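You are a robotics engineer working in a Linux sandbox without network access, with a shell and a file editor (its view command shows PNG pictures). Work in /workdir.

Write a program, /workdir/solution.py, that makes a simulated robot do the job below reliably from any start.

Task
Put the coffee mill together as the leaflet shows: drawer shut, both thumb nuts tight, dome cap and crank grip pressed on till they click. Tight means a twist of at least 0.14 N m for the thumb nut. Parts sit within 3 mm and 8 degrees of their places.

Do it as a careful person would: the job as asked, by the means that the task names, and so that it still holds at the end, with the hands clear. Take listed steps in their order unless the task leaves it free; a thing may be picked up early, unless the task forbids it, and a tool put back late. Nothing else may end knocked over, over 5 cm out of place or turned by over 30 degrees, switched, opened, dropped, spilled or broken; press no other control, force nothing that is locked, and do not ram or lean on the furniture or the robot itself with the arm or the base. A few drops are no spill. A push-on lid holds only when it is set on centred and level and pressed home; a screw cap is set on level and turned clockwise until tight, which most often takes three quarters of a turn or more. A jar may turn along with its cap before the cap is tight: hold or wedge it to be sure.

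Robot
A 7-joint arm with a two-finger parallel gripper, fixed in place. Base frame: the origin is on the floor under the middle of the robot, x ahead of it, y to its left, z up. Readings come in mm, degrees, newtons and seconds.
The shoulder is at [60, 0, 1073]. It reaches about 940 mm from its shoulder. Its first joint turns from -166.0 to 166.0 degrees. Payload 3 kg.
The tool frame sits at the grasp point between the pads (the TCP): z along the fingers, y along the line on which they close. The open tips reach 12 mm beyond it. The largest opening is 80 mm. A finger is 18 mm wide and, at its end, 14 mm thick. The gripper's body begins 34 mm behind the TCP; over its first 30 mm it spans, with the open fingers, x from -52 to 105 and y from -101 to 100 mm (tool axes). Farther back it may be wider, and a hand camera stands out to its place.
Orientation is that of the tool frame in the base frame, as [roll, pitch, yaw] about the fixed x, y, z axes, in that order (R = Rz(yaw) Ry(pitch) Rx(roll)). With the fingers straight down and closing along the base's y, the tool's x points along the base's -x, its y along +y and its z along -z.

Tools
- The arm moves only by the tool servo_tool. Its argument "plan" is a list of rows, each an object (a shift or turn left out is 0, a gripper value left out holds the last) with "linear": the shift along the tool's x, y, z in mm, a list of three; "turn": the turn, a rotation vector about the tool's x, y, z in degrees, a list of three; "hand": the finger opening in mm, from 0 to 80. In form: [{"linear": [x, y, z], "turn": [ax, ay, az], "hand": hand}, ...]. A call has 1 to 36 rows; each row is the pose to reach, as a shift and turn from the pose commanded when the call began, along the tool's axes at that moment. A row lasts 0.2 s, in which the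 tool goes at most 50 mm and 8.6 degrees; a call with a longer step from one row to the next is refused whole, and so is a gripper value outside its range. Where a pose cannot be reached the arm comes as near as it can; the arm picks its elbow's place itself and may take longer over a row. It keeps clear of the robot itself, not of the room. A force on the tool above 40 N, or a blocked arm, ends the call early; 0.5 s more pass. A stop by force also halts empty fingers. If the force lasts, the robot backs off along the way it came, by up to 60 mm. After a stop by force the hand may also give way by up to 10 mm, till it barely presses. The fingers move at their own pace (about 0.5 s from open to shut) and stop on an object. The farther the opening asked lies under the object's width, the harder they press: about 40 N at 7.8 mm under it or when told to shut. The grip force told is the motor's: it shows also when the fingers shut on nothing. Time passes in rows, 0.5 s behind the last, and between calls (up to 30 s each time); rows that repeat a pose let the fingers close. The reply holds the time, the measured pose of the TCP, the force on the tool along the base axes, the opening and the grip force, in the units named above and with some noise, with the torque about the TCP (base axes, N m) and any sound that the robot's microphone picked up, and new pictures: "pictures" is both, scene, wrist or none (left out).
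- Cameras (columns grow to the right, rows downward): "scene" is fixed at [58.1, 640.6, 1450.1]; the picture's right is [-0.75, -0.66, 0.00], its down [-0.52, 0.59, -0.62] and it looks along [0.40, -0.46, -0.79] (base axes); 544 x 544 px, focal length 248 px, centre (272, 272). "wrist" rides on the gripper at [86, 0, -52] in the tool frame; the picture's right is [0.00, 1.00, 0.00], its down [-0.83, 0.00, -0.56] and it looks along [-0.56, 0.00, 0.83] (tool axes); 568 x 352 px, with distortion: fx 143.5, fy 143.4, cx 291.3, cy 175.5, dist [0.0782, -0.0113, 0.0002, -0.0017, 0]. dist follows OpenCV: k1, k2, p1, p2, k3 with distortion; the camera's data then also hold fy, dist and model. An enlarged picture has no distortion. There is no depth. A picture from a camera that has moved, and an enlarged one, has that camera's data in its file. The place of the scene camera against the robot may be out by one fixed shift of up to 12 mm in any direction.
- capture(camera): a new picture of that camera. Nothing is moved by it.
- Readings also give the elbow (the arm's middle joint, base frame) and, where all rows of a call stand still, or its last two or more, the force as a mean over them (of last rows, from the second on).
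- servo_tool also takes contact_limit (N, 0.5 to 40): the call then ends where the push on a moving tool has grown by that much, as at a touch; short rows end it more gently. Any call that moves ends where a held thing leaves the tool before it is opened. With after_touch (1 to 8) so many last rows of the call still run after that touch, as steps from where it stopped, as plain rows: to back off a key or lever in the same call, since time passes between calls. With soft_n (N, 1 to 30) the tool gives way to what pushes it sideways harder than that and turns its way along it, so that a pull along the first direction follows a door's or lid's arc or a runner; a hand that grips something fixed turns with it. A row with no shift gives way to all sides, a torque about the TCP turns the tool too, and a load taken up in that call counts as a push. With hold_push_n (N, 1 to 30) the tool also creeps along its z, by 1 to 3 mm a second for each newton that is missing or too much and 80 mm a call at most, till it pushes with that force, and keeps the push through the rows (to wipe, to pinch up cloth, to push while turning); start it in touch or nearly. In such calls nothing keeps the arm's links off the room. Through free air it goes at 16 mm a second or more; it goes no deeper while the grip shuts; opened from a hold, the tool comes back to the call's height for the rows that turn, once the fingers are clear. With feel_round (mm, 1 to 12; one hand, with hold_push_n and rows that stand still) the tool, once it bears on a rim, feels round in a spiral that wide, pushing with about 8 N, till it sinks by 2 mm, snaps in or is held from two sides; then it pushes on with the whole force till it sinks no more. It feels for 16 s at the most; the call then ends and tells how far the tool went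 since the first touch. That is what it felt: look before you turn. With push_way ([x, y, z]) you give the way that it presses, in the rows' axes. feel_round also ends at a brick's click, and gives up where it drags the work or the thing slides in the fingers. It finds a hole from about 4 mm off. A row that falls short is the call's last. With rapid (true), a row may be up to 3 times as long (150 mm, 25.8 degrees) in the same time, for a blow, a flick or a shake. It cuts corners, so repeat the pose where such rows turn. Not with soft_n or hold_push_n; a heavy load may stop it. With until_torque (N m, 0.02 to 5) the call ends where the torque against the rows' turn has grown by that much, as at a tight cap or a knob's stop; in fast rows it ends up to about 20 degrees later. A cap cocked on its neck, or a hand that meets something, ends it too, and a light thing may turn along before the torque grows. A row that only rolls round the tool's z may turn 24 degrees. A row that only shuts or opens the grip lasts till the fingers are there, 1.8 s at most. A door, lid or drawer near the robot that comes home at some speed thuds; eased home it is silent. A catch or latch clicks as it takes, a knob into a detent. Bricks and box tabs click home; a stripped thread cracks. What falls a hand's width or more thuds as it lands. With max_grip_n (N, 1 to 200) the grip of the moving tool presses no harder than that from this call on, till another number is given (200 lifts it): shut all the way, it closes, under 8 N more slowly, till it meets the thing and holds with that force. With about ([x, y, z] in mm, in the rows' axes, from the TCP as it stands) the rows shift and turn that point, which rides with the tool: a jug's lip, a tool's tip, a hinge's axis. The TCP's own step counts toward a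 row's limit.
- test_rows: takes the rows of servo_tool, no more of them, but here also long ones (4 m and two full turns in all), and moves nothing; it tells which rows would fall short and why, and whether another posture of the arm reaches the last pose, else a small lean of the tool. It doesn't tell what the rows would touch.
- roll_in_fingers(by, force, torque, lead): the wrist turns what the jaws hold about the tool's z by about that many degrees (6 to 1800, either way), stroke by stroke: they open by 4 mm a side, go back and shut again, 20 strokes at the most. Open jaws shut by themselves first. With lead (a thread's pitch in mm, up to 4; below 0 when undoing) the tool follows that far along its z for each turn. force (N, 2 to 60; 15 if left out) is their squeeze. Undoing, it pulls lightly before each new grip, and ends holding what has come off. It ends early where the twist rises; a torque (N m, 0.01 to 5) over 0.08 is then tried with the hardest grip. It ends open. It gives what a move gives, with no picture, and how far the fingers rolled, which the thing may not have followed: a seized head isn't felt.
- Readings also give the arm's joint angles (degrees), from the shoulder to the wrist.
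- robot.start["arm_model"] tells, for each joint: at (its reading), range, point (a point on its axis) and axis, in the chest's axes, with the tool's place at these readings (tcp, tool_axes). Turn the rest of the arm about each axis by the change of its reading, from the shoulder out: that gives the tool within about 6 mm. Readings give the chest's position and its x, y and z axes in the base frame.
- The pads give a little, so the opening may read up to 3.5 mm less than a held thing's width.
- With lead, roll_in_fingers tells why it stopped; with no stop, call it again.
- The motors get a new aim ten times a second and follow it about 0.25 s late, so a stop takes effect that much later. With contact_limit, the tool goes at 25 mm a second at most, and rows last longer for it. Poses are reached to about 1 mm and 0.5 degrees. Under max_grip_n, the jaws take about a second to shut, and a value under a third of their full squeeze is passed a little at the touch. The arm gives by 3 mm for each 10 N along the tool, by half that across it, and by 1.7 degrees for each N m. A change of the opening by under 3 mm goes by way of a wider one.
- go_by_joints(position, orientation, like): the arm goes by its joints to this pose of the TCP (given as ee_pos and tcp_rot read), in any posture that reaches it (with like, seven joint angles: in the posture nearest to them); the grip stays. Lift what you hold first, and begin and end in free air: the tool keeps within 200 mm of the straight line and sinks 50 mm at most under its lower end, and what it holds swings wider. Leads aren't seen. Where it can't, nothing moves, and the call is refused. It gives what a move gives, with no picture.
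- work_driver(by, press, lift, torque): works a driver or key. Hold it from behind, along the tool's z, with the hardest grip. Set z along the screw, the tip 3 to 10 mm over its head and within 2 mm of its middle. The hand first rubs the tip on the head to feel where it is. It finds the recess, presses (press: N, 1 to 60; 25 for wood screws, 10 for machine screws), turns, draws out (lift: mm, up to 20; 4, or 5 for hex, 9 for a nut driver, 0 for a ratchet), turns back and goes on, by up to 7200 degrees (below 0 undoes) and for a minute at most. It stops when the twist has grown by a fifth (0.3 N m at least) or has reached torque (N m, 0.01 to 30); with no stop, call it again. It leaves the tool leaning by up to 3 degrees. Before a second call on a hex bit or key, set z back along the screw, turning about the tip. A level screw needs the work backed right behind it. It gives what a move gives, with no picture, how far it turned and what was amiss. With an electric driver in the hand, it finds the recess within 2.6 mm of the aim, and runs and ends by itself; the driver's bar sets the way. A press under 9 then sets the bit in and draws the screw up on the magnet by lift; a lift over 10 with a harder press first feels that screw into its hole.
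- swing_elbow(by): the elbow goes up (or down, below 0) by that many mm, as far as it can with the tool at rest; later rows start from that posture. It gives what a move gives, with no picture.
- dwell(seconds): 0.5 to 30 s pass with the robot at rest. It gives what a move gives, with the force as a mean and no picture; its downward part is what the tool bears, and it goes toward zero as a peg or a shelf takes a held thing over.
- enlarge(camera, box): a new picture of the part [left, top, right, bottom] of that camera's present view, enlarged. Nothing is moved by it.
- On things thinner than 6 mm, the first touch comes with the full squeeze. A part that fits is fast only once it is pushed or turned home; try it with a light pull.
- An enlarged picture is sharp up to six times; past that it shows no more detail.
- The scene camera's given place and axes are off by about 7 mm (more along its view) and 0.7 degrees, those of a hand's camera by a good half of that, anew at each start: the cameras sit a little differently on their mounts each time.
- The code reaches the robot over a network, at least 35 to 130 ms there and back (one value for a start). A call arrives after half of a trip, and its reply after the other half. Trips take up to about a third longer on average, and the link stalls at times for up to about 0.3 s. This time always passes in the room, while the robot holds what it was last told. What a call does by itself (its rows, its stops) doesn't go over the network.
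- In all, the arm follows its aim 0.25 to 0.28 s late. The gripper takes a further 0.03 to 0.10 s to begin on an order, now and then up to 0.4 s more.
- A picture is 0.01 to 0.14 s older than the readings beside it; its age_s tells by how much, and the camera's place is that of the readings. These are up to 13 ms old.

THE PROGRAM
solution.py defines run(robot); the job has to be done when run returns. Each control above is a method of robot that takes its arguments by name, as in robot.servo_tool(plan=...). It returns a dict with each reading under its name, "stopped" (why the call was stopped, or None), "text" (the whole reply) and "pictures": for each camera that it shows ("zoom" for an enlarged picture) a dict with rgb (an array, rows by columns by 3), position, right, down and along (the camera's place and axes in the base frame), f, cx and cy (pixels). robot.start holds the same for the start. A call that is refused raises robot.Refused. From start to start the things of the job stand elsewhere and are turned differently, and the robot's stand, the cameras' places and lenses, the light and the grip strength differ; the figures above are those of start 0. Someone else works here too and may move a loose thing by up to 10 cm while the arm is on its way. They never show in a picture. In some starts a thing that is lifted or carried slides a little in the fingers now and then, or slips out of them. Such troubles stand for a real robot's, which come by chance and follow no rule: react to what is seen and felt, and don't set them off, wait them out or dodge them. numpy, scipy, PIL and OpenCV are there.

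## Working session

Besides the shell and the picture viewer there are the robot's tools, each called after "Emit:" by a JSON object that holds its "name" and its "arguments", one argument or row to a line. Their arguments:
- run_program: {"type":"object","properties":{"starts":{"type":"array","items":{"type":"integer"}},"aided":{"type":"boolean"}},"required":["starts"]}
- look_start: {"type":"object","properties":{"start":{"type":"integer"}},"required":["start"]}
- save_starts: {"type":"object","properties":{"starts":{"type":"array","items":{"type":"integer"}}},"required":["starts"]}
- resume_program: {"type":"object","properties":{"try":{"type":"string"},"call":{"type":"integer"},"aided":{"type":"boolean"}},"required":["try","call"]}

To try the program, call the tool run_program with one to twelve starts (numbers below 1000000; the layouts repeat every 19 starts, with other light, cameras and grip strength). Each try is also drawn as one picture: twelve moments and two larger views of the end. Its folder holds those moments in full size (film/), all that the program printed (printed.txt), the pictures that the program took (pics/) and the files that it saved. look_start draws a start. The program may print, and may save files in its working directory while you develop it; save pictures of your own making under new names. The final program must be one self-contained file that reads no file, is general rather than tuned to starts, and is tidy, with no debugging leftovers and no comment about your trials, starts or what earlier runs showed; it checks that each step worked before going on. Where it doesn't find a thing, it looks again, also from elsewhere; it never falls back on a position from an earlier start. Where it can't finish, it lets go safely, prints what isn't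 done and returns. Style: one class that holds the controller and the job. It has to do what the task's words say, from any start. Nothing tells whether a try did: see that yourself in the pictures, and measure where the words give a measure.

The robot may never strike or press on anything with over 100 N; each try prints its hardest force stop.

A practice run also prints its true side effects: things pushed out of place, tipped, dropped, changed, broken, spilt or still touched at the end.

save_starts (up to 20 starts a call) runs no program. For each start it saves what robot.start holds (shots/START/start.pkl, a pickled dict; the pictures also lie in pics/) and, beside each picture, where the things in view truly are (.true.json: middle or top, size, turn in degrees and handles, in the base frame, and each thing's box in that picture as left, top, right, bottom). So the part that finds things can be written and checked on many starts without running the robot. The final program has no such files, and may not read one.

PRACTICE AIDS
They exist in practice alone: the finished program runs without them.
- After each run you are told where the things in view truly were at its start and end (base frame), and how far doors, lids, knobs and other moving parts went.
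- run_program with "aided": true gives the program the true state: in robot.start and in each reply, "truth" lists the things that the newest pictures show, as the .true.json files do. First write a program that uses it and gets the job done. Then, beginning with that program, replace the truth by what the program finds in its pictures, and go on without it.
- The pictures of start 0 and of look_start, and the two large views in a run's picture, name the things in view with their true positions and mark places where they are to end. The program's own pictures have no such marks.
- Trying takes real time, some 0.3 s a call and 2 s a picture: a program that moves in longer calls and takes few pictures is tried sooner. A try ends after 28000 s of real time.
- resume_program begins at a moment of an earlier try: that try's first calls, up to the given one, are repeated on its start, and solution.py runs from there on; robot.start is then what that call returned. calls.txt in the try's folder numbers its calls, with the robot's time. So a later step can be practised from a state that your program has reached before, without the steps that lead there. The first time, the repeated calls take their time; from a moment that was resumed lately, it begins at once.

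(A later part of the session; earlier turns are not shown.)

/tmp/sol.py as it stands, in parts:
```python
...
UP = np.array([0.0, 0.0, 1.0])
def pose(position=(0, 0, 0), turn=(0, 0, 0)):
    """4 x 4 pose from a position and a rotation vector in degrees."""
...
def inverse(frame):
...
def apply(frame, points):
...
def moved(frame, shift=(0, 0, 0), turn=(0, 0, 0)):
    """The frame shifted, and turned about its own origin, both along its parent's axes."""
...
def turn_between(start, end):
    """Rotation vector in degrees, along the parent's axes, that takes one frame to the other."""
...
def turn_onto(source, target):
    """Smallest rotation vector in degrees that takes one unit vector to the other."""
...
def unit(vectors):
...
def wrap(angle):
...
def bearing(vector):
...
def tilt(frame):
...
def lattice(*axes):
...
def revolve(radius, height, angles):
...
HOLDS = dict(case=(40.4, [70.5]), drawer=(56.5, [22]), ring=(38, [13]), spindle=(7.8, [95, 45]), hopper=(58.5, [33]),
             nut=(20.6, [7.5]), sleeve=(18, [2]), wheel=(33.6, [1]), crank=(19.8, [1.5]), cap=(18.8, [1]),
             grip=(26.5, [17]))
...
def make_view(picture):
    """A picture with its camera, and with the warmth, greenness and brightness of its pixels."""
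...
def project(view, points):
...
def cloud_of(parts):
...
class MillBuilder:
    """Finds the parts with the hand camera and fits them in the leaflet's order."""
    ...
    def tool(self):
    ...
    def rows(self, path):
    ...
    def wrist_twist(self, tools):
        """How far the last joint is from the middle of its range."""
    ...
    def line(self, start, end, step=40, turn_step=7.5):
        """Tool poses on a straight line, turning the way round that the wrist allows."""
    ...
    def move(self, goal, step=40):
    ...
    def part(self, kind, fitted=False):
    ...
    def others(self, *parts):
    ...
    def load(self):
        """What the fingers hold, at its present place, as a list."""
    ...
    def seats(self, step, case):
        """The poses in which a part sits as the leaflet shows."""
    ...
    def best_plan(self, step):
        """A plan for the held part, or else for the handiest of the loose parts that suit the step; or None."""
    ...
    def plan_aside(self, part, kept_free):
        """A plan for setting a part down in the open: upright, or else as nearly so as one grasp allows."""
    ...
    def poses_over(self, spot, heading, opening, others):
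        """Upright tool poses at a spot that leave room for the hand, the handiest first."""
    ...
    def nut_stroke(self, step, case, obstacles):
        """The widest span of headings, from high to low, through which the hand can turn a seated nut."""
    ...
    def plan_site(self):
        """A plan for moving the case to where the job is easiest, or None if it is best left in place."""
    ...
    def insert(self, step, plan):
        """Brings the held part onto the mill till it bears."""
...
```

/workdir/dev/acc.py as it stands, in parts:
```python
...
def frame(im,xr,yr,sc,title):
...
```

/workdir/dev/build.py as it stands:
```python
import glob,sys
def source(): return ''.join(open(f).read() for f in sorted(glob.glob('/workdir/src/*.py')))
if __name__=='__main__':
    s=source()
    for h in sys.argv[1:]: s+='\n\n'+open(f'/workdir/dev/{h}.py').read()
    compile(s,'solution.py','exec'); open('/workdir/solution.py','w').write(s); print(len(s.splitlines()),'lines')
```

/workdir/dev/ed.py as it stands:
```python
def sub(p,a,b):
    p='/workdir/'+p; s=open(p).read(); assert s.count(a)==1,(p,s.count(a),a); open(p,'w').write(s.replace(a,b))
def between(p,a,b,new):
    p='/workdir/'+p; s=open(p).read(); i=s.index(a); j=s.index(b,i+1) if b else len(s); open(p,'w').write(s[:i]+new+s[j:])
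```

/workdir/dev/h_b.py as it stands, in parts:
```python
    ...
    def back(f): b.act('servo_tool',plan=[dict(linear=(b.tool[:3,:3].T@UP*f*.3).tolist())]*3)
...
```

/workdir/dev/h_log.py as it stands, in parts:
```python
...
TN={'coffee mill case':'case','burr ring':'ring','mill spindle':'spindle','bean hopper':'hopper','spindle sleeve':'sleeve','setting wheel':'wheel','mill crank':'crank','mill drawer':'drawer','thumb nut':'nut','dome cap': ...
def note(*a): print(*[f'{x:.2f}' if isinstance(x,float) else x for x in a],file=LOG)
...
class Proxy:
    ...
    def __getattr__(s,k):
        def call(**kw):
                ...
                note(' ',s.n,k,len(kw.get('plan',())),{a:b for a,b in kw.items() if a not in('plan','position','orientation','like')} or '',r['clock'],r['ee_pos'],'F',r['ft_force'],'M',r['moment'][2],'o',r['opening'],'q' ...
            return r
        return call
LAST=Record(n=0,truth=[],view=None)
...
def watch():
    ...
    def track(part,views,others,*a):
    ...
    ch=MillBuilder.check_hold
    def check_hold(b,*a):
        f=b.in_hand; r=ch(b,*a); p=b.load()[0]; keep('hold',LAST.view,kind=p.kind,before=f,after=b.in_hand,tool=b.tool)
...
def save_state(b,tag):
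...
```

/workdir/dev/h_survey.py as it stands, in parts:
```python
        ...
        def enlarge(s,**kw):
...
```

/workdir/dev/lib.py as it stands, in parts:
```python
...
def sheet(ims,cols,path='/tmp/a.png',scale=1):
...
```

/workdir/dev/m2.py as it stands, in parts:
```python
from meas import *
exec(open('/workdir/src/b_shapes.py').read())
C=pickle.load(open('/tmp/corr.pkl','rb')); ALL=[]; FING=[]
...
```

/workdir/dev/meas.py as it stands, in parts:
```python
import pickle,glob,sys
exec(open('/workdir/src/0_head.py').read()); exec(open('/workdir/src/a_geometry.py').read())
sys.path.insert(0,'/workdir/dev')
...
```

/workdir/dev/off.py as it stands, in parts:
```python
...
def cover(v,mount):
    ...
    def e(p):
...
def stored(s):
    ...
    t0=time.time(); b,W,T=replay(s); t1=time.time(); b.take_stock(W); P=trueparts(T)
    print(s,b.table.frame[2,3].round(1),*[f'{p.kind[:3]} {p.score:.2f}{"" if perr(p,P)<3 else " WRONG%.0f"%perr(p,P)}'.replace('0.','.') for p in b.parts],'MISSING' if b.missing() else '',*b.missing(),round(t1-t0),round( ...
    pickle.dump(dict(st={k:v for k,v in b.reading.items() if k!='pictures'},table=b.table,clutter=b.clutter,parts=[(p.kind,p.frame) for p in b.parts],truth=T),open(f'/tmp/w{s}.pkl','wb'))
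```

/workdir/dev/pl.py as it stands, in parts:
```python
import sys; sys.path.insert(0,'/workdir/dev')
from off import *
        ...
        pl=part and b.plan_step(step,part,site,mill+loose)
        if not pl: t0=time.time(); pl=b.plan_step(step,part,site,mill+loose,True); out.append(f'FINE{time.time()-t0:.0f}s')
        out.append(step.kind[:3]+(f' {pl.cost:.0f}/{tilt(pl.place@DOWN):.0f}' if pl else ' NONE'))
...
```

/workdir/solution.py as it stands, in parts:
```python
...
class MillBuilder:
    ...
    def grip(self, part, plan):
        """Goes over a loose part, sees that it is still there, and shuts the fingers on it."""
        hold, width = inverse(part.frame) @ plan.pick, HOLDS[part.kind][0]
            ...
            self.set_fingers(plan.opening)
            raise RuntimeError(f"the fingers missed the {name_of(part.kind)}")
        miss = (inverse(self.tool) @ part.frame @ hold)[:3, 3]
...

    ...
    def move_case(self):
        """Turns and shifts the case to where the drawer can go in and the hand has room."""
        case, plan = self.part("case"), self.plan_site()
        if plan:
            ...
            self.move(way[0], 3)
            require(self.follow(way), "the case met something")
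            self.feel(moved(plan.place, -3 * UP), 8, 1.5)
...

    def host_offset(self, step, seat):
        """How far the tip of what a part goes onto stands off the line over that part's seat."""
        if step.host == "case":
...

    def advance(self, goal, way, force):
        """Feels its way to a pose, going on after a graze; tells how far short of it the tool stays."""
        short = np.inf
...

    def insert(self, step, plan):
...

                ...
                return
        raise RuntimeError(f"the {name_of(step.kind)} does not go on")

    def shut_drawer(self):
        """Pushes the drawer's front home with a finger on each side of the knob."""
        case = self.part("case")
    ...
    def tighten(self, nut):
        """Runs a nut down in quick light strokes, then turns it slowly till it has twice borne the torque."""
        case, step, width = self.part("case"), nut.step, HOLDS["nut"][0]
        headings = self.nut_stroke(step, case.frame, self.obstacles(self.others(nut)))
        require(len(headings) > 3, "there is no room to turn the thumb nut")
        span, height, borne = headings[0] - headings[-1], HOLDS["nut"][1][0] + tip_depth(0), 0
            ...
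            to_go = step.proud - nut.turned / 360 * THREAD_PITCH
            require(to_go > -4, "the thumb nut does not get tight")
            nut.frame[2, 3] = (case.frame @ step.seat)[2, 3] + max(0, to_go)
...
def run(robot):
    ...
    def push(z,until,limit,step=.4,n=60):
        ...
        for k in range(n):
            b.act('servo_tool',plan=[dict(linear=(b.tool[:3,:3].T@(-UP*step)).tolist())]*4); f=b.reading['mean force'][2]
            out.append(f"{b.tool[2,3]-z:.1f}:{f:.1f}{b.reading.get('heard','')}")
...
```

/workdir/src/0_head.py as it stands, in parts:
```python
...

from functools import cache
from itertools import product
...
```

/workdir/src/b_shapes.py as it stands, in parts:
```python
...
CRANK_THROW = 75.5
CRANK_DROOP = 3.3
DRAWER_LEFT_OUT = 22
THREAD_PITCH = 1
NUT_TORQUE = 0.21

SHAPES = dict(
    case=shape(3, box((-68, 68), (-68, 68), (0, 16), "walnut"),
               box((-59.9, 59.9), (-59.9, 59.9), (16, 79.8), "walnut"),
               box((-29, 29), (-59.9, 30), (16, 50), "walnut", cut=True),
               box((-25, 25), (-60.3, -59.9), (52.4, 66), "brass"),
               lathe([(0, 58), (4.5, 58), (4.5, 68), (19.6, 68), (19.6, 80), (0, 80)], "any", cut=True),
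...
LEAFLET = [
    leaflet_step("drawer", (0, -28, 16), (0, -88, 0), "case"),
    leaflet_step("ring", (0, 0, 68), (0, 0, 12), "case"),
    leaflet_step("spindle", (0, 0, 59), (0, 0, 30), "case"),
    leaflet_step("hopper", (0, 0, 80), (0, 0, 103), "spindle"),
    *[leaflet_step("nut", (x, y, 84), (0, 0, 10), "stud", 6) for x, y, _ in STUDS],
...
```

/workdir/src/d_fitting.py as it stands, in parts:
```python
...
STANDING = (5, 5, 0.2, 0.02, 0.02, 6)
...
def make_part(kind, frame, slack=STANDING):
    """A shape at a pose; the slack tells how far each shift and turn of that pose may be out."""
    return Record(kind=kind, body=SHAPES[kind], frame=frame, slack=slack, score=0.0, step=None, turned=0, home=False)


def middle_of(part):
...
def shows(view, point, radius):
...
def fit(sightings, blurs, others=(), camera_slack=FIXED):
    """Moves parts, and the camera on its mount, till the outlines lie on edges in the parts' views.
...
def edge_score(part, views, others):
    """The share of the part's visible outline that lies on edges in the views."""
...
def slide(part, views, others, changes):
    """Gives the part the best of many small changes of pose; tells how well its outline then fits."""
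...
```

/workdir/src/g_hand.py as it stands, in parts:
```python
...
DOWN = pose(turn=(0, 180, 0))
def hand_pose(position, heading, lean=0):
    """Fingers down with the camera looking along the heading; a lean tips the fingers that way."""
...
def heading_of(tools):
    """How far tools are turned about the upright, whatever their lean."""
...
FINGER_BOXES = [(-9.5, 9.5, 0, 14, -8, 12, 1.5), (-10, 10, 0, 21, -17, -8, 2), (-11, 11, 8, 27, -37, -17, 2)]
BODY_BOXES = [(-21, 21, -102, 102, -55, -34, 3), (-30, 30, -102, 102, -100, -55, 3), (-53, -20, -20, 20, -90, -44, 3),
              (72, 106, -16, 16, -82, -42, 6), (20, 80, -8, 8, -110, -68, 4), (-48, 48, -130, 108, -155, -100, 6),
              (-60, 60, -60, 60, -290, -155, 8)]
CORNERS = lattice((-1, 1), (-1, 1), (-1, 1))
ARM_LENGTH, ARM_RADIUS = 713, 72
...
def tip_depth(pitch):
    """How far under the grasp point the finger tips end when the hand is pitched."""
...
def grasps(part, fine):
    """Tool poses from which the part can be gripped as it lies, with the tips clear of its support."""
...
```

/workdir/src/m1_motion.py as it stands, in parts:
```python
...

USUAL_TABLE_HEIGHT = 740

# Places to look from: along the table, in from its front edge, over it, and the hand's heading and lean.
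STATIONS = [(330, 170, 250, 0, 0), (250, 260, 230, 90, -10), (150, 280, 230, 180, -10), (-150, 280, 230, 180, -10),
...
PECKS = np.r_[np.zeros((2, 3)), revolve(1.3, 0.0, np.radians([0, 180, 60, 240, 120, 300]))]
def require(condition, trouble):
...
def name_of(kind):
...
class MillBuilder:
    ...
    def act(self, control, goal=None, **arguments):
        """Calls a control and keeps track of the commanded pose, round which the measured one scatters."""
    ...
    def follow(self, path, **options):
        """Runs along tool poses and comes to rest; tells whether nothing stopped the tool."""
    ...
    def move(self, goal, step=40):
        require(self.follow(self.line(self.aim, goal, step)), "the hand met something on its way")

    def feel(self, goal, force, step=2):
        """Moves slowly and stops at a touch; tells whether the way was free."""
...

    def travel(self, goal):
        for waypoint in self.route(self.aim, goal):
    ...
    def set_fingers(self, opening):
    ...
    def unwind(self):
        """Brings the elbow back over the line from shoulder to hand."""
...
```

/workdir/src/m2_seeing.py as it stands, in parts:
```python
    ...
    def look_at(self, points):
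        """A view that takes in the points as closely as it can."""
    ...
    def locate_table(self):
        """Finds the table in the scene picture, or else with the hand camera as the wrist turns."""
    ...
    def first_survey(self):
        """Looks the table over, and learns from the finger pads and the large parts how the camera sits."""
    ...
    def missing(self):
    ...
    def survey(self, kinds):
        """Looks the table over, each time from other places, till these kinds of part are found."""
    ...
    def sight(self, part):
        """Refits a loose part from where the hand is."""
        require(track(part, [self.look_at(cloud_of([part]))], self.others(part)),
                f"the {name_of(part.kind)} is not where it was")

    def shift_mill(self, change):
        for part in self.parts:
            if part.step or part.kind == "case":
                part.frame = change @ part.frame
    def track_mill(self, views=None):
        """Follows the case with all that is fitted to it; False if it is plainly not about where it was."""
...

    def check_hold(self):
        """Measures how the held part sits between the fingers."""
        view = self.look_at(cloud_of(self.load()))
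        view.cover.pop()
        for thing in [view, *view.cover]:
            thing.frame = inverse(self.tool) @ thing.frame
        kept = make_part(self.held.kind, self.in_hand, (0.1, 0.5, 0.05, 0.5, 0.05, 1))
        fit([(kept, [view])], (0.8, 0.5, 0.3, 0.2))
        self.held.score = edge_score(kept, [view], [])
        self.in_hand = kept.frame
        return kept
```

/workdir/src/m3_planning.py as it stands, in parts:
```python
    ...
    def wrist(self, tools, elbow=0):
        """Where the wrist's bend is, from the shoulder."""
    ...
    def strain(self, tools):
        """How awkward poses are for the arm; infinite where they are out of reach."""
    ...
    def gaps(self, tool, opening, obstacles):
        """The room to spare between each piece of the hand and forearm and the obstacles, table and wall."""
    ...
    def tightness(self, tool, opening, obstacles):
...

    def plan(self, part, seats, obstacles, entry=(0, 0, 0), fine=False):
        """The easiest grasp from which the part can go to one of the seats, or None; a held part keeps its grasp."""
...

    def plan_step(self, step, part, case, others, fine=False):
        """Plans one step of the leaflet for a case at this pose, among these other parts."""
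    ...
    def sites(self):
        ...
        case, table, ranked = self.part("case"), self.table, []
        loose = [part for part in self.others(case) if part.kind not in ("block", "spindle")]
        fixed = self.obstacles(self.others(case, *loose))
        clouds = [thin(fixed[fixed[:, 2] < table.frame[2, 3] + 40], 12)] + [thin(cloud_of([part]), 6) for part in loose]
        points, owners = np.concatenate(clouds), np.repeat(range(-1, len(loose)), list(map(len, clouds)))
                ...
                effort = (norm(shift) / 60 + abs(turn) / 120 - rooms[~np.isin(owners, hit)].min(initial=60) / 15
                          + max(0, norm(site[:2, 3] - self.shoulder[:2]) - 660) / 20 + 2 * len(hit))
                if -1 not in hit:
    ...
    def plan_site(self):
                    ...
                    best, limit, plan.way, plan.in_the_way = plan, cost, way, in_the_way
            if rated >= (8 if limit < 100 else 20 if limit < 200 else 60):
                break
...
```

```bash
cd /workdir && export OMP_NUM_THREADS=1 OPENBLAS_NUM_THREADS=1; cat > /tmp/e.py <<'E'
import sys; sys.path.insert(0,'/workdir/dev')
from ed import *
p='src/m3_planning.py'
sub(p,'''if part.kind not in ("block", "spindle")]
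''','''if part.kind not in ("block", "spindle")
                 and self.plan(part, [part.frame], self.obstacles(self.others(part)))]
''')
sub(p,'/ 20 + 2 * len(hit))','/ 20 + 3 * len(hit))')
sub(p,'rated >= (8 if limit < 100 else 20 if limit < 200 else 60)','rated >= (12 if limit < 100 else 24 if limit < 200 else 60)')
E
python3 /tmp/e.py; cat > /tmp/t.py <<'E'
import sys; sys.path.insert(0,'/workdir/dev')
from off import *
for s,k in ((6,'wheel'),):
    b=stored(s); p=b.part(k); back=inverse(b.table.frame)
    ob=b.obstacles([b.part('block'),p]); G=grasps(p,True); R=[]
    for g in G:
        st=norm(b.wrist(g))
        if st>730: continue
        ga=b.gaps(g,HOLDS[k][0]+7,ob); R.append((min(ga.min(),0)+min(ARM_LENGTH-st,0)+min(0,150-abs(b.wrist_twist(g))),ga.min(),ga.argmin(),st,b.wrist_twist(g),tilt(g@DOWN),wrap(heading_of(g)-bearing(b.table.frame[:3,1])),*ga[[0,6,7,8,9,11,12]]))
    R=np.array(R); print(R[np.argsort(-R[:,0])[:12]])
    print(apply(back,p.frame[:3,3]),apply(back@b.part('block').frame,[[-85,60,0],[85,60,0],[-85,-60,0],[85,-60,0]]))
E
python3 /tmp/t.py; python3 dev/pl.py 8 4 3
```

```text
[[ -3.95  -3.95   9.   706.77 -71.13  30.   -21.39   2.01  -1.26   1.26   7.5   -3.95   2.51  33.95]
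 [ -4.98  -4.98   6.   710.19 -71.01  30.   -21.39   2.01  -4.98  -2.46   3.78  -4.62  -1.22  30.22]
 [ -5.    -3.66   9.   714.34 -66.1   24.   -16.39   2.03   3.24   3.55   2.24  -3.66   0.64  23.13]
 [ -5.39  -5.39   9.   710.15 -40.99  24.     8.61   2.09  16.72  17.04   4.11  -5.39  11.69  31.44]
 [ -5.71  -5.71   9.   710.01 -46.01  24.     3.61   2.    25.56  25.88   5.6   -5.71  22.97  36.76]
 [ -5.77  -5.77   9.   686.95 128.96  48.   178.61   2.04   9.38  15.99  -3.    -5.77  29.72  69.76]
 [ -5.77  -5.77   9.   687.83 128.96  48.   178.61   2.04   7.07  13.49  -3.    -5.77  27.22  66.51]
 [ -5.89  -5.89   9.   710.35 -51.04  24.    -1.39   2.04  25.74  29.81   6.33  -5.89  28.53  39.1 ]
 [ -5.98  -5.98   9.   710.79 -35.97  24.    13.61   2.04   8.01   8.32   2.85  -5.98   0.54  26.1 ]
 [ -6.    -6.     9.   707.79 -66.01  30.   -16.39   2.03   3.4    6.     4.76  -6.     7.94  35.9 ]
 [ -6.    -6.     9.   699.75 -40.99  30.     8.61   2.09  20.84  23.52  10.66  -6.    23.16  48.55]
 [ -6.    -6.     9.   704.21 -66.1   30.   -16.39   2.03   7.24   9.84   8.59  -6.    11.77  39.73]]
[-26.8  899.78   0.04] [[135.96 737.04   0.14]
 [-32.52 714.34   0.14]
 [119.93 855.96   0.15]
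 [-48.54 833.27   0.15]]
8 move 63 turn 90 r 424 lift 6 t 46 | dra 6/0 rin 2/0 spi 2/0 hop 12/48 nut 5/12 [90] nut 2/0 [25] sle 5/0 whe 1/0 cra 14/24 FINE10s cap NONE gri 2/3
4 move 224 turn -40 r 709 lift 6 t 17 ASIDE:hopper | dra 3/6 rin 1/0 spi 2/0 hop 13/48 nut 2/0 [90] nut 2/0 [90] sle 5/0 whe 1/0 cra 3/0 cap 2/0 gri 2/3
3 move 72 turn -140 r 710 lift 21 t 13 ASIDE:nut | dra 3/6 rin 4/18 spi 3/6 hop 13/42 nut 3/0 [80] nut 2/0 [90] sle 14/36 whe 2/0 cra 2/0 cap 2/0 gri 2/3
```

Emit:
{"name": "look_start", "arguments": {
  "start": 6
}}

```text
clock: 0.0
ee_pos: [378.6, -67.8, 1053.5]
tcp_rot: [-180.0, 0.0, -180.0]
ft_force: [-0.6, -0.2, -0.4]
moment: [0.0, 0.01, -0.01]
opening: 79.7
finger_force: 0.0
joint angles: [-5.4, -40.2, -6.4, 158.0, -4.6, 62.1, -8.1]
elbow: [-82.2, 3.5, 1368.5]
chest position: [-0.0, -0.2, 1072.9]
chest axes: [[1.0, 0.0, 0.0], [0.0, 1.0, 0.0], [0.0, 0.0, 1.0]]
pictures: runs/024_start6/pics/000_scene.png, runs/024_start6/pics/000_wrist.png
```

```bash
cd /workdir && python3 -c "
import cv2,numpy as np
a=cv2.imread('shots/6/pics/000_scene.png')[140:440,60:330]; b=cv2.imread('shots/8/pics/000_scene.png')[140:440,80:350]
cv2.imwrite('/tmp/a.png',cv2.resize(np.hstack([a,b]),None,fx=2.4,fy=2.4,interpolation=cv2.INTER_CUBIC))"
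```

```text
(no output)
```

View /tmp/a.png

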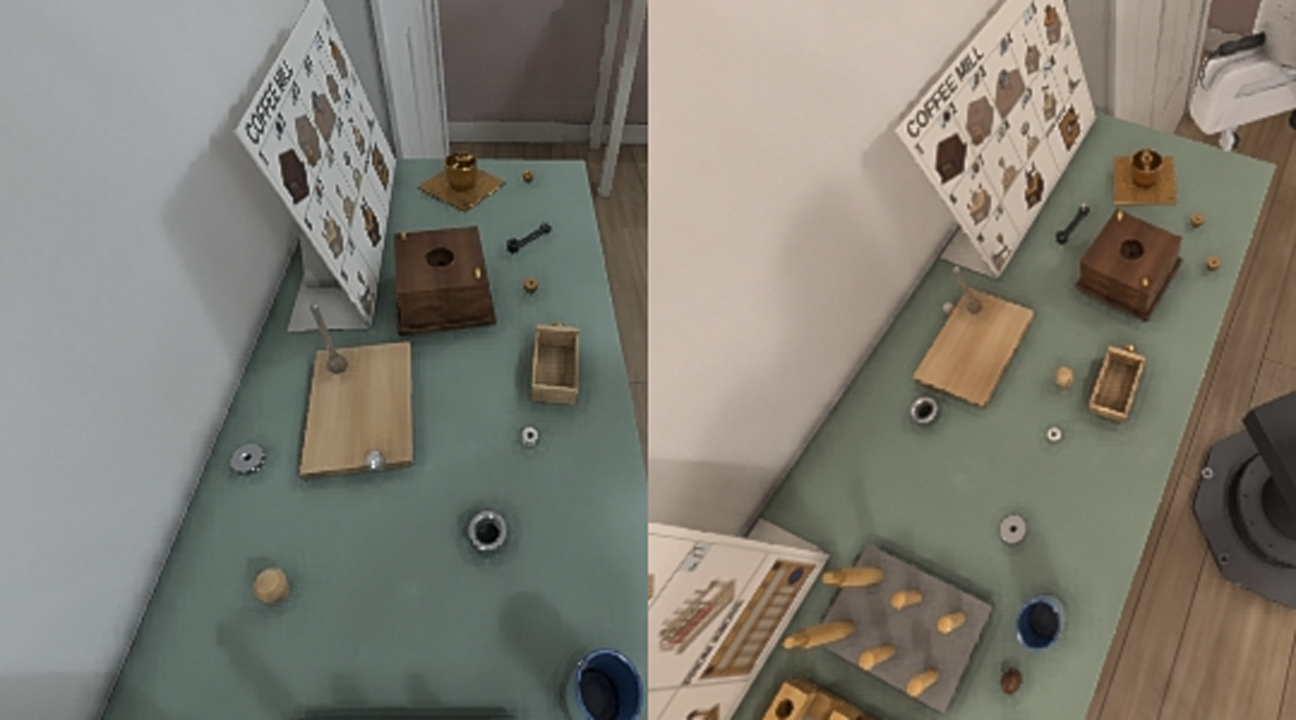

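```bash
cd /workdir && export OMP_NUM_THREADS=1 OPENBLAS_NUM_THREADS=1; cat > /tmp/e.py <<'E'
import sys; sys.path.insert(0,'/workdir/dev')
from ed import *
p='src/m3_planning.py'
between(p,'    def plan(self','    def plan_step','''    def approach(self, pick, width, obstacles, fine):
        """The least cramped way to set the open fingers round a part: its cost, the opening and a sideways offset.

        From an offset, one finger sweeps the part in as the hand shuts."""
        ways = [(width + 14, 0), (width + 7, 0)] + [(80, side * (73 - width) / 2) for side in (-1, 1) if fine]
        return min((self.tightness(pick @ pose((0, offset, 0)), opening, obstacles) + abs(opening - width - 14) / 7,
                    opening, offset) for opening, offset in ways)

    def plan(self, part, seats, obstacles, entry=(0, 0, 0), fine=False):
        """The easiest grasp from which the part can go to one of the seats, or None; a held part keeps its grasp."""
        width, best = HOLDS[part.kind][0], Record(cost=np.inf)
        picks, at_pick, at_place = grasps(part, fine), {}, {}
        strains = self.strain(picks)[:, None]
        if part is self.held:
            picks, at_pick, strains = (part.frame @ inverse(self.in_hand))[None], {0: (0, 0, 0)}, 0
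        with_part = np.r_[obstacles, cloud_of([part])]
        with_part = with_part[np.argsort(with_part[:, 2])]
        places = np.array(seats) @ inverse(part.frame) @ picks[:, None]
        strains = (strains + np.maximum(self.strain(places), self.strain(pose(entry) @ places))
                   + np.abs(self.wrist_twist(places) - self.wrist_twist(picks)[:, None]) / 200)
        strains[places[..., 2, 2] > -0.55] = np.inf
        for index, turn in zip(*np.unravel_index(np.argsort(strains, None), strains.shape)):
            pick, place, cost = picks[index], places[index, turn], strains[index, turn]
            if cost + 2 >= best.cost:
                break
            if index not in at_pick:
                at_pick[index] = self.approach(pick, width, with_part, fine)
            cramp, opening, offset = at_pick[index]
            if cost + cramp >= best.cost:
                continue
            key = tuple(np.rint(place * (50, 50, 50, 1)).flat)
            if key not in at_place:
                at_place[key] = max(self.tightness(tool, width + 8, obstacles) for tool in (place, pose(entry) @ place))
            if cost + cramp + at_place[key] < best.cost:
                best = Record(cost=cost + cramp + at_place[key], part=part, pick=pick, place=place, opening=opening,
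                              offset=pose((0, offset, 0)), seat=place @ inverse(pick) @ part.frame)
        return best if best.cost < np.inf else None

''')
sub('dev/pl.py',"out.append(f'FINE{time.time()-t0:.0f}s')","out.append(f'FINE{time.time()-t0:.0f}s'+(f'(off {pl.offset[1,3]:.0f} st {norm(b.wrist(pl.pick@pl.offset)):.0f})' if pl else ''))")
E
python3 /tmp/e.py; (python3 dev/pl.py 8 > /tmp/p1.txt 2>&1 & python3 dev/pl.py 6 7 > /tmp/p2.txt 2>&1; wait); cat /tmp/p1.txt /tmp/p2.txt
```

```text
8 move 63 turn 90 r 424 lift 6 t 60 | dra 6/0 rin 2/0 spi 2/0 hop 12/48 nut 5/12 [90] nut 2/0 [25] sle 5/0 whe 1/0 cra 14/24 FINE17s(off -27 st 596) cap 13/18 gri 2/3
6 move 40 turn 130 r 665 lift 27 t 21 | dra 3/6 rin 1/0 spi 5/12 hop 12/48 nut 13/36 [90] nut 2/0 [80] sle 5/0 FINE6s whe NONE cra 5/18 cap 1/0 gri 6/26
7 move 82 turn -70 r 565 lift 6 t 19 | dra 4/0 rin 1/0 spi 2/0 hop 13/42 nut 2/0 [90] nut 3/6 [90] sle 6/12 whe 1/0 cra 4/12 FINE9s(off 0 st 626) cap 6/6 gri 2/3
```

```bash
cd /workdir && export OMP_NUM_THREADS=1 OPENBLAS_NUM_THREADS=1; cat > /tmp/t.py <<'E'
import sys; sys.path.insert(0,'/workdir/dev')
from off import *
for s,k in ((6,'wheel'),):
    b=stored(s); p=b.part(k); back=inverse(b.table.frame)
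    ob=b.obstacles([b.part('block'),p]); G=grasps(p,True); R=[]
    for g,o in product(G,(-19.7,19.7)):
        g=g@pose((0,o,0)); st=norm(b.wrist(g))
        if st>730: continue
        ga=b.gaps(g,80,ob); R.append((min(ga.min(),0)+min(ARM_LENGTH-st,0)+min(0,150-abs(b.wrist_twist(g))),o,ga.argmin(),st,b.wrist_twist(g),tilt(g@DOWN),wrap(heading_of(g)-bearing(b.table.frame[:3,1])),*ga[[0,6,7,8,9,11,12]]))
    R=np.array(R); print(R[np.argsort(-R[:,0])[:6]])
E
python3 /tmp/t.py
cat > dev/h_b.py <<'E'
def run(robot):
    b=MillBuilder(Proxy(robot)); v=make_view(robot.start['pictures']['scene']); eye=v.frame[:3,3]
    spot=np.array([330,330,1200.]); h=bearing(spot-eye)+90
    b.move(hand_pose(b.tool[:3,3]*(1,1,0)+1200*UP,h)); b.move(hand_pose(spot,h)); out=[]
    for roll in (0,30):
        t=hand_pose(spot,h); t=min((t@pose(turn=(s*roll,0,0)) for s in (-1,1)),key=lambda t:-abs(t[:3,1]@unit(eye-spot))); b.move(t)
        u=project(v,apply(b.tool,(60,0,-55))); p=robot.enlarge(camera='scene',box=np.rint(np.r_[u-55,u+55]).astype(int).tolist())['pictures']['zoom']; out.append((p,b.tool))
    pickle.dump(out,open('cam.pkl','wb'))
    for r in (850,860,865,870,875):
        t=hand_pose(b.shoulder*(1,1,0)+revolve(r,758,np.radians(50)),40,24); a=robot.test_rows(plan=b.rows(b.line(b.aim,t))); print(r,norm(b.wrist(t)),a.get('would fall short'))
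E
python3 dev/build.py h_log h_b
```

```text
[[  -3.     19.7     8.    682.82  104.99   48.    153.61    7.21    8.66   15.99   -3.     -0.02   22.68   69.76]
 [  -3.     19.7     8.    683.59  104.99   48.    153.61    6.76    6.17   13.49   -3.     -0.02   22.68   66.72]
 [  -3.    -19.7     8.    682.81  147.77   48.   -161.39    2.     14.45   16.     -3.     -2.34   29.72   69.76]
 [  -3.     19.7     8.    688.17  100.07   48.    148.61    6.65    0.03    8.21   -3.     -1.65    8.89   69.76]
 [  -3.     19.7     8.    688.91  100.07   48.    148.61    6.17    0.03    8.21   -3.     -1.65    8.89   67.26]
 [  -3.     19.7     8.    685.92   99.91   48.    148.61    3.15    3.45   11.63   -3.      1.77   12.31   63.76]]
1595 lines
```

Emit:
{"name": "run_program", "arguments": {
  "starts": [6],
  "aided": true
}}

```text
start 6: the program ran to its end; ended at 9 s after 13 calls; force stops 0; side effects: none; picture: runs/025_start6/film.png
truly, at the start (base frame, mm): coffee mill case middle [657.0, 332.0, 787.0], turned 144.0 degrees; burr ring middle [366.0, 522.0, 750.0], turned -99.0 degrees; mill spindle middle [648.0, 515.0, 807.0], turned -37.0 degrees; bean hopper middle [852.0, 121.0, 769.0], turned 96.0 degrees; spindle sleeve middle [411.0, 411.0, 746.0], turned -164.0 degrees; setting wheel middle [617.0, 655.0, 744.0], turned 100.0 degrees; mill crank middle [659.0, 145.0, 750.0], turned -92.0 degrees; mill drawer middle [460.0, 310.0, 758.0], turned 39.0 degrees; thumb nut middle [777.0, 23.0, 749.0], turned -30.0 degrees; thumb nut middle [577.0, 230.0, 749.0], turned 67.0 degrees; dome cap middle [507.0, 557.0, 762.0], turned 68.0 degrees; crank grip middle [470.0, 698.0, 759.0], turned 42.0 degrees
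truly, at the end (base frame, mm): coffee mill case middle [657.0, 332.0, 787.0], turned 144.0 degrees; burr ring middle [366.0, 522.0, 750.0], turned -99.0 degrees; mill spindle middle [648.0, 515.0, 807.0], turned -37.0 degrees; bean hopper middle [852.0, 121.0, 769.0], turned 96.0 degrees; spindle sleeve middle [411.0, 411.0, 746.0], turned -164.0 degrees; setting wheel middle [617.0, 655.0, 744.0], turned 100.0 degrees; mill crank middle [659.0, 145.0, 750.0], turned -92.0 degrees; mill drawer middle [460.0, 310.0, 758.0], turned 39.0 degrees; thumb nut middle [777.0, 23.0, 749.0], turned -30.0 degrees; thumb nut middle [577.0, 230.0, 749.0], turned 67.0 degrees; dome cap middle [507.0, 557.0, 762.0], turned 68.0 degrees; crank grip middle [470.0, 698.0, 759.0], turned 42.0 degrees
850 705.110921342454 None
860 714.8507277774657 None
865 719.7232992683863 None
870 724.597601906665 row 16 (row 16: the arm is stretched; short by 4.0 mm and 0.0 degrees; no clear posture reaches the last pose from here)
875 729.4736010919804 row 16 (row 16: the arm is stretched; short by 10.0 mm and 1.0 degrees; no clear posture reaches the last pose from here)
```

```bash
cd /workdir && export OMP_NUM_THREADS=1 OPENBLAS_NUM_THREADS=1; cat > /tmp/t.py <<'E'
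import sys; sys.path.insert(0,'/workdir/dev')
from lib import *
ims=[]
for p,T in pickle.load(open('/workdir/runs/025_start6/cam.pkl','rb')):
    v=make_view(p); X,Z=np.meshgrid(np.arange(-70,130,1/3),np.arange(-140,30,1/3)); u=project(v,apply(T,np.dstack([X,0*X,Z])))
    im=cv2.remap(v.rgb,np.float32(u),None,cv2.INTER_CUBIC); print(apply(inverse(T),v.frame[:3,3]))
    for x0,x1,_,_,z0,z1,_ in FINGER_BOXES+BODY_BOXES: cv2.rectangle(im,(int((x0+70)*3),int((z0+140)*3)),(int((x1+70)*3),int((z1+140)*3)),(255,0,255))
    cv2.circle(im,(156*3,88*3),3,(0,255,0)); ims.append(im)
sheet(ims,2)
E
python3 /tmp/t.py
```

```text
[  0.79 325.63 -91.2 ]
[ -0.71 328.37  85.86]
```

View /tmp/a.png

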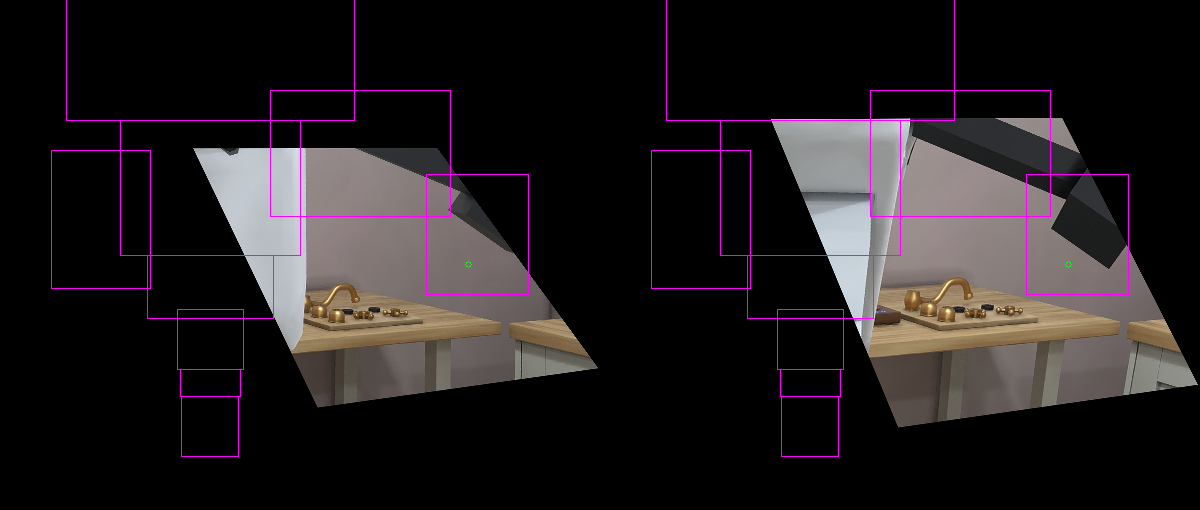

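```bash
cd /workdir && export OMP_NUM_THREADS=1 OPENBLAS_NUM_THREADS=1; cat > /tmp/e.py <<'E'
import sys; sys.path.insert(0,'/workdir/dev')
from ed import *
sub('src/g_hand.py','(72, 106, -16, 16, -82, -42, 6), (20, 80, -8, 8, -110, -68, 4)','(76, 106, -16, 16, -82, -50, 6), (20, 90, -8, 8, -110, -68, 4)')
p='src/m1_motion.py'
sub(p,'''    def travel(self''','''    def creep(self, goal, force=4):
        """Moves slowly along a way that should be free; if it is not, that goal is shunned from then on."""
        if not self.feel(goal, force, 3):
            self.shunned.append(goal)
            raise RuntimeError("something is in the hand's way")

    def rise(self, height=40):
        self.move(moved(self.aim, height * UP), 10)

    def twist(self, angle, step, **options):
        """Turns the upright tool about its own axis; tells whether nothing stopped it."""
        angles = np.linspace(0, angle, int(abs(angle) / step) + 2)[1:]
        return self.follow([moved(self.aim, turn=turn * UP) for turn in angles], **options)

    def travel(self''')
p='src/m2_seeing.py'
sub(p,'''        require(track(part, [self.look_at(cloud_of([part]))], self.others(part)),
                f"the {name_of(part.kind)} is not where it was")
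''','''        require(track(part, [self.look_at(cloud_of([part]))], self.others(part)),
                f"the {name_of(part.kind)} is not where it was")

    def sight_mill(self):
        require(self.track_mill(), "the mill is not where it was")
''')
between(p,'    def check_hold',None,'''    def check_hold(self):
        """Measures how the held part sits between the fingers; tells whether it still sits as before."""
        view, span = self.look_at(cloud_of(self.load())), np.arange(-12, 12.1, 0.6)
        view.cover.pop()
        for thing in [view, *view.cover]:
            thing.frame = inverse(self.tool) @ thing.frame
        kept = make_part(self.held.kind, self.in_hand, (0.1, 0.5, 0.05, 0.5, 0.05, 1))
        slid = max((make_part(kept.kind, pose(turn=(0, pitch, 0)) @ self.in_hand, (2, 0.5, 2, 1, 8, 1))
                    for pitch in range(-24, 25, 6)), key=lambda part: slide(part, [view], [], lattice(span, [0], span)))
        for part, blurs in ((kept, (0.8, 0.5, 0.3, 0.2)), (slid, (1.2, 0.8, 0.5, 0.3, 0.2))):
            fit([(part, [view])], blurs)
            part.score = edge_score(part, [view], [])
        best = slid if slid.score > 1.15 * kept.score + 0.03 else kept
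        self.note("hyp", kept.score, slid.score, middle_of(slid) - middle_of(kept), turn_between(kept.frame, slid.frame))
        self.in_hand, self.held.frame, self.held.score = best.frame, self.tool @ best.frame, best.score
        return best is kept

''')
E
python3 /tmp/e.py
cat > src/m4_job.py <<'E'
    # ------------------------------------------------------------ handling

    def grip(self, plan):
        """Goes over a loose part, sees that it is still there, and shuts the fingers on it."""
        part, width = plan.part, HOLDS[plan.part.kind][0]
        hold = inverse(part.frame) @ plan.pick
        above = pose(max(40, cloud_of([part])[:, 2].max() - plan.pick[2, 3] + 30) * UP)
        self.set_fingers(plan.opening)
        self.travel(above @ plan.pick @ plan.offset)
        self.sight(part)
        self.move(above @ part.frame @ hold @ plan.offset)
        self.creep(part.frame @ hold @ plan.offset)
        self.sight(part)
        self.move(part.frame @ hold @ plan.offset)
        self.set_fingers(0)
        if not width - 4 < self.reading["opening"] < width + 2:
            self.set_fingers(plan.opening)
            raise RuntimeError(f"the fingers missed the {name_of(part.kind)}")
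        miss = (inverse(self.tool) @ part.frame @ hold)[:3, 3]
        self.held, self.in_hand, self.sounds = part, pose(miss * (1, 0, 1)) @ inverse(hold), ""

    def pick_up(self, plan):
        self.grip(plan)
        self.move(moved(self.aim, 25 * UP), 5)
        self.check_hold()

    def let_go(self):
        part, self.held = self.held, None
        part.frame, part.hold = self.tool @ self.in_hand, inverse(self.in_hand)
        self.set_fingers(HOLDS[part.kind][0] + 8)
        return part

    def set_down(self, depth):
        """Lowers the held part till it bears, lets go and rises."""
        self.feel(moved(self.aim, -depth * UP), 8 if self.held.kind == "case" else 4, 1.5)
        self.let_go()
        self.rise(50)

    def set_aside(self, part, kept_free=()):
        """Puts a part down in the open, where it is out of the way and can be gripped afresh."""
        if not self.held:
            self.pick_up(self.plan_aside(part, kept_free))
        plan = self.plan_aside(part, kept_free)
        self.travel(moved(plan.place, 20 * UP))
        self.set_down(26)
        part.frame, part.slack = plan.seat, STANDING
        self.sight(part)

    def site_case(self):
        """Turns and shifts the case to where the drawer can go in and the hand has room."""
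        plan = self.plan_site()
        if plan:
            kept_free = [make_part("case", frame) for frame in plan.way[::8]]
            for part in plan.in_the_way:
                self.set_aside(part, kept_free + [make_part("drawer", plan.seat @ pose((0, -130, 0)))])
            self.grip(plan)
            way = [frame @ inverse(self.in_hand) for frame in plan.way]
            self.move(way[0], 3)
            require(self.follow(way), "the case met something")
            self.set_down((way[-1] - plan.place)[2, 3] + 3)
            plan.part.frame = plan.seat
            self.sight(plan.part)

    def host_offset(self, step, seat):
        """How far the tip of what a part goes onto stands off the line over that part's seat."""
        if step.host == "case":
            return np.zeros(3)
        fitted, spot = self.part(step.host, fitted=True), apply(self.part("case").frame, step.seat[:3, 3] + step.entry)
        host = make_part(step.host, fitted.frame if fitted else seat @ pose(-4 * UP), (1, 1, 0.05, 0.1, 0.1, 3))
        if not track(host, [self.look_at(spot + 25 * CORNERS)], self.others(fitted, self.part("case")), 3):
            return np.zeros(3)
        return (apply(host.frame, (CRANK_THROW * (step.host == "crank"), 0, host.body.high[2])) - spot) * (1, 1, 0)

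    def advance(self, goal, way, force):
        """Feels its way to a pose, going on after a graze; tells how far short of it the tool stays."""
        short = np.inf
        while True:
            free = self.feel(goal, force, 0.3 * force)
            before, short = short, (goal - self.tool)[:3, 3] @ way
            if free or short < 3 or before - short < 3:
                return short

    def insert(self, step, plan):
        """Brings the held part onto the mill till it bears; tells whether it went on."""
        case, force = self.part("case"), dict(drawer=3, grip=2).get(step.kind, 5)
        seat, out = inverse(case.frame) @ plan.seat, case.frame[:3, :3] @ unit(step.entry)
        entry = norm(step.entry) - DRAWER_LEFT_OUT * (step.kind == "drawer")

        def tool_at(distance, offset=0):
            return pose(out * distance + offset) @ case.frame @ seat @ inverse(self.in_hand)

        self.travel(tool_at(entry + 10, 30 * UP))
        self.sight_mill()
        if not self.check_hold():
            return False
        self.creep(tool_at(entry + 6), 8)
        for peck in apply(pose(turn=turn_onto(UP, out)), PECKS):
            if not self.check_hold():
                return False
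            self.sight_mill()
            offset = self.host_offset(step, case.frame @ seat) + peck
            self.move(tool_at(entry + 3, offset))
            short = self.advance(tool_at(-2, offset), -out, force) - 2
            self.note("short", step.kind, short, offset)
            if short < step.proud + 4:
                return True
            self.move(tool_at(entry + 6, offset), 4)
        self.set_aside(self.held)
        return False

    def put_on(self, step):
        """Fetches a part for the step and leaves it on the mill; it is gripped anew where a grasp does not serve."""
        for _ in range(10):
            if step.kind == "drawer" and not self.held:
                self.site_case()
            plan = self.best_plan(step)
            if not plan:
                self.set_aside(self.held or self.part(step.kind))
            elif not self.held:
                self.pick_up(plan)
            elif self.insert(step, plan):
                part = self.let_go()
                part.step = step
                self.rise(50)
                return part
        raise RuntimeError(f"the {name_of(step.kind)} does not go on")

    # ------------------------------------------------------------ fastening

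    def shut(self, drawer):
        """Pushes the drawer's front home with a finger on each side of the knob."""
        case = self.part("case")
        home, inward = drawer.step.seat @ pose((0, -18.5, 1)) @ drawer.hold, case.frame[:3, 1]
        start = pose((0, -DRAWER_LEFT_OUT - 12, 0)) @ home
        self.set_fingers(28)
        self.travel(moved(case.frame @ start, 40 * UP))
        self.creep(case.frame @ start)
        short = self.advance(moved(case.frame @ home, 3 * inward), inward, 3) - 3
        self.note("shut", short)
        self.move(moved(self.aim, -8 * inward), 4)
        self.rise(70)

    def tighten(self, nut):
        """Runs a nut down in quick light strokes, then turns it slowly till it has twice borne the torque."""
        case, step, width = self.part("case"), nut.step, HOLDS["nut"][0]
        headings = self.nut_stroke(step, case.frame, self.obstacles(self.others(nut)))
        require(len(headings) > 3, "there is no room to turn the thumb nut")
        span, height, borne = headings[0] - headings[-1], HOLDS["nut"][1][0] + tip_depth(0), 0

        def stroke_start():
            return hand_pose(nut.frame[:3, 3] + height * UP, headings[0])

        nut.frame, nut.slack = case.frame @ step.seat, STANDING
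        self.set_fingers(width + 9)
        self.travel(moved(stroke_start(), 36 * UP))
        while borne < 2:
            to_go = step.proud - nut.turned / 360 * THREAD_PITCH
            require(to_go > -4, "the thumb nut does not get tight")
            nut.frame[2, 3] = (case.frame @ step.seat)[2, 3] + max(0, to_go)
            self.sight(nut)
            self.creep(stroke_start())
            if to_go > 0.6:
                self.set_fingers(width - 3.5)
                self.twist(-span, 23)
            else:
                self.set_fingers(0)
                strain = np.mean([self.act("dwell", self.aim, seconds=0.5)["moment"][2] for _ in range(3)])
                self.twist(-span, 2.7, until_torque=float(max(0.1, NUT_TORQUE - strain)))
            turned = wrap(headings[0] - heading_of(self.tool))
            borne = (borne if turned < 30 else 0) + 1 if "torque" in str(self.reading["stopped"]) else 0
            nut.turned += turned
            self.note("stroke", to_go, turned, borne, self.reading["moment"][2], self.reading["finger_force"])
            self.set_fingers(width + 9)
            require(self.twist(turned, 23), "the hand met something on its way")
        self.rise(40)

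    def press(self, part):
        """Presses on a part's top with the shut finger tips, by and by harder, till it clicks or is plainly home."""
        spot = apply(self.part("case").frame @ part.step.seat, (part.body.high[2] + tip_depth(0) + 4) * UP)
        tool = self.poses_over(spot, heading_of(self.aim), 0, self.others(part))[0]
        self.set_fingers(0)
        self.travel(moved(tool, 15 * UP))
        self.feel(tool, 2, 1)
        rest = self.act("dwell", self.aim, seconds=1)["mean force"][2]
        for _ in range(35):
            self.follow([moved(self.aim, -0.4 * UP)] * 2)
            self.note("push", (self.tool - tool)[2, 3] + 4, self.reading["mean force"][2] - rest, self.sounds)
            if "snap" in self.sounds or self.reading["mean force"][2] - rest > PRESS_FORCE:
                break
        self.sounds = ""
        self.move(moved(self.aim, 10 * UP), 1.5)
        self.rise(30)

    def inspect(self, part):
        """Looks at a fitted part, from other sides if need be; tells whether it sits as the leaflet shows."""
        case, step = self.part("case"), part.step
        spot, heading = apply(case.frame, step.seat[:3, 3] + 0.6 * step.entry), heading_of(self.aim)
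        spot[2] = cloud_of([case] + [other for other in self.parts if other.step])[:, 2].max() + 35
        self.set_fingers(80)
        for tool in self.poses_over(spot, heading if step.entry[2] else bearing(case.frame[:3, 1]), 80, self.parts)[:4]:
            self.travel(tool)
            self.sight_mill()
            seat = min(self.seats(step, case.frame), key=lambda seat: norm(turn_between(seat, part.frame)))
            seat, out = seat @ CRANK_SAG if part.kind == "crank" else seat, case.frame[:3, :3] @ unit(step.entry)
            seen = make_part(part.kind, seat, (0.5, 0.5, 1, 1, 1, 4) if step.entry[2] else STANDING)
            views = [self.look_at(cloud_of([seen]))]
            slide(seen, views, self.others(part), np.arange(-2, 25, 0.5)[:, None] * out)
            found = track(seen, views, self.others(part), 1)
            self.note("inspect", step.kind, found, seen.score, case.frame[:3, :3].T @ (seen.frame - seat)[:3, 3], turn_between(seat, seen.frame))
            if found and norm((seen.frame - seat)[:3, 3]) < 2.5 and norm(turn_between(seat, seen.frame)) < 6:
                part.frame = moved(seat, turn=turn_between(seat, seen.frame) * UP)
                return True
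        return False

    # ------------------------------------------------------------ the job

    def do_step(self, step):
        """Does what is left to do of one step of the leaflet, and checks it."""
        part = next((part for part in self.parts if part.step is step), None)
        if not part:
            if not self.part(step.kind):
                self.survey([step.kind])
            part = self.put_on(step)
        fasten = dict(drawer=self.shut, nut=self.tighten, cap=self.press, grip=self.press).get(part.kind)
        if fasten and not part.home:
            fasten(part)
        part.home = self.inspect(part) and "pop" not in self.sounds
        if not (part.home or fasten):
            part.step = None
        require(part.home, f"the {name_of(part.kind)} does not sit as it should")

    def recover(self):
        """Backs off from whatever went wrong, and looks the table over anew."""
        if self.held and self.held.kind == "case":
            self.set_down(50)
        if not self.held:
            self.set_fingers(self.reading["opening"] + 8)
        self.feel(moved(self.aim, 30 * UP), 15, 4)
        if abs(self.reading["joint angles"][2]) > 60:
            self.unwind()
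        self.survey(["case"])

    def persist(self, step):
        """Does a step, starting over from a fresh look after each trouble."""
        for attempt in range(ATTEMPTS):
            try:
                if attempt:
                    self.recover()
                return self.do_step(step)
            except (RuntimeError, self.robot.Refused) as trouble:
                print(f"Fitting the {name_of(step.kind)}: {trouble}.")
        raise RuntimeError(f"{ATTEMPTS} attempts failed")

    def withdraw(self):
        """Leaves the hand empty and clear of the work."""
        with suppress(RuntimeError, self.robot.Refused):
            if self.held and self.held.kind != "case":
                self.set_aside(self.held)
        with suppress(RuntimeError, self.robot.Refused):
            if self.held:
                self.set_down(self.tool[2, 3] - self.table.frame[2, 3])
            self.set_fingers(self.reading["opening"] + 8)
            self.feel(moved(self.aim, 60 * UP), 15, 4)

    def build(self):
        """Follows the leaflet. The cap is pressed again at the end, since pressing the grip can lever it loose."""
        to_do = LEAFLET + [step for kind in ("cap", "drawer") for step in LEAFLET if step.kind == kind]
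        try:
            self.locate_table()
            self.first_survey()
            if self.missing():
                self.survey(["case"])
            while to_do:
                self.persist(to_do[0])
                to_do.pop(0)
            print("The coffee mill is put together.")
        except (RuntimeError, LookupError, self.robot.Refused) as trouble:
            print(f"Stopped: {trouble}. Not done: {', '.join(dict.fromkeys(name_of(step.kind) for step in to_do))}.")
        finally:
            self.withdraw()


def run(robot):
    MillBuilder(robot).build()
E
cat > /tmp/e.py <<'E'
import sys; sys.path.insert(0,'/workdir/dev')
from ed import *
sub('src/0_head.py','from functools','from contextlib import suppress\nfrom functools')
p='src/b_shapes.py'
sub(p,'CRANK_DROOP = 3.3\n','CRANK_DROOP = 3.3\nCRANK_SAG = pose((0, 0, 0.6), (0, CRANK_DROOP, 0))\n')
sub(p,'NUT_TORQUE = 0.21\n','NUT_TORQUE = 0.21\nPRESS_FORCE = 16\n')
sub(p,'(0, 0, 103), "spindle")','(0, 0, 103), "case")')
sub('src/m1_motion.py','USUAL_TABLE_HEIGHT = 740\n','USUAL_TABLE_HEIGHT = 740\nATTEMPTS = 7\n')
sub('src/d_fitting.py','''    return Record(kind=kind, body=SHAPES[kind], frame=frame, slack=slack, score=0.0, step=None, turned=0, home=False)''','''    return Record(kind=kind, body=SHAPES[kind], frame=frame, slack=slack, score=0.0,
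                  step=None, hold=None, turned=0, home=False)''')
p='dev/h_log.py'
sub(p,"            return r\n        return call","            elif r.get('heard'): note(' ',s.n,k,'HEARD',r['heard'])\n            return r\n        return call")
E
python3 /tmp/e.py
cat > dev/h_a.py <<'E'
def run(robot):
    watch(); b=MillBuilder(Proxy(robot)); ds=MillBuilder.do_step; ts=MillBuilder.take_stock
    def do_step(b,step):
        save_state(b,step.kind)
        try: return ds(b,step)
        except Exception as e: note('TROUBLE',b.robot.n,step.kind,repr(e),' < '.join(f.name for f in traceback.extract_tb(e.__traceback__)[:1:-1])); raise
    def take_stock(b,views):
        ts(b,views); note('STOCK',b.robot.n,*[f'{p.kind[:3]} {p.score:.2f}'+(f'/t{tilt(p.frame):.0f}' if tilt(p.frame)>5 else '') for p in b.parts if not p.step],'MISSING' if b.missing() else '',*b.missing())
        if len(b.shunned)+len(b.missing()) or any(tilt(p.frame)>45 for p in b.parts):
            pickle.dump([{**{k:x for k,x in vars(v).items() if k!='tones'},'rgb':cv2.imencode('.png',v.rgb)[1],'cover':[(o.kind,o.frame) for o in v.cover]} for v in views],open(f'views_{b.robot.n}.pkl','wb')); save_state(b,'stock')
    MillBuilder.do_step=do_step; MillBuilder.take_stock=take_stock
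    try: b.build()
    except Exception as e: note(traceback.format_exc()); print(repr(e))
    b.robot.capture(camera='wrist'); note('END',[(TN[t['name']],t['centre'],t['yaw'],t['tilt']) for t in b.robot.truth if t['name'] in TN])
E
python3 dev/build.py h_log h_a; python3 dev/pl.py 6; df -h /workdir | tail -1; du -sh runs
```

```text
1747 lines
6 move 40 turn 130 r 665 lift 27 t 21 | dra 3/6 rin 1/0 spi 5/12 hop 12/48 nut 11/18 [90] nut 2/0 [80] sle 5/0 FINE3s(off 0 st 710) whe 11/24 cra 5/18 cap 1/0 gri 6/26
/dev/vda        252G  3.7G   78G   5% /
1.6G	runs
```

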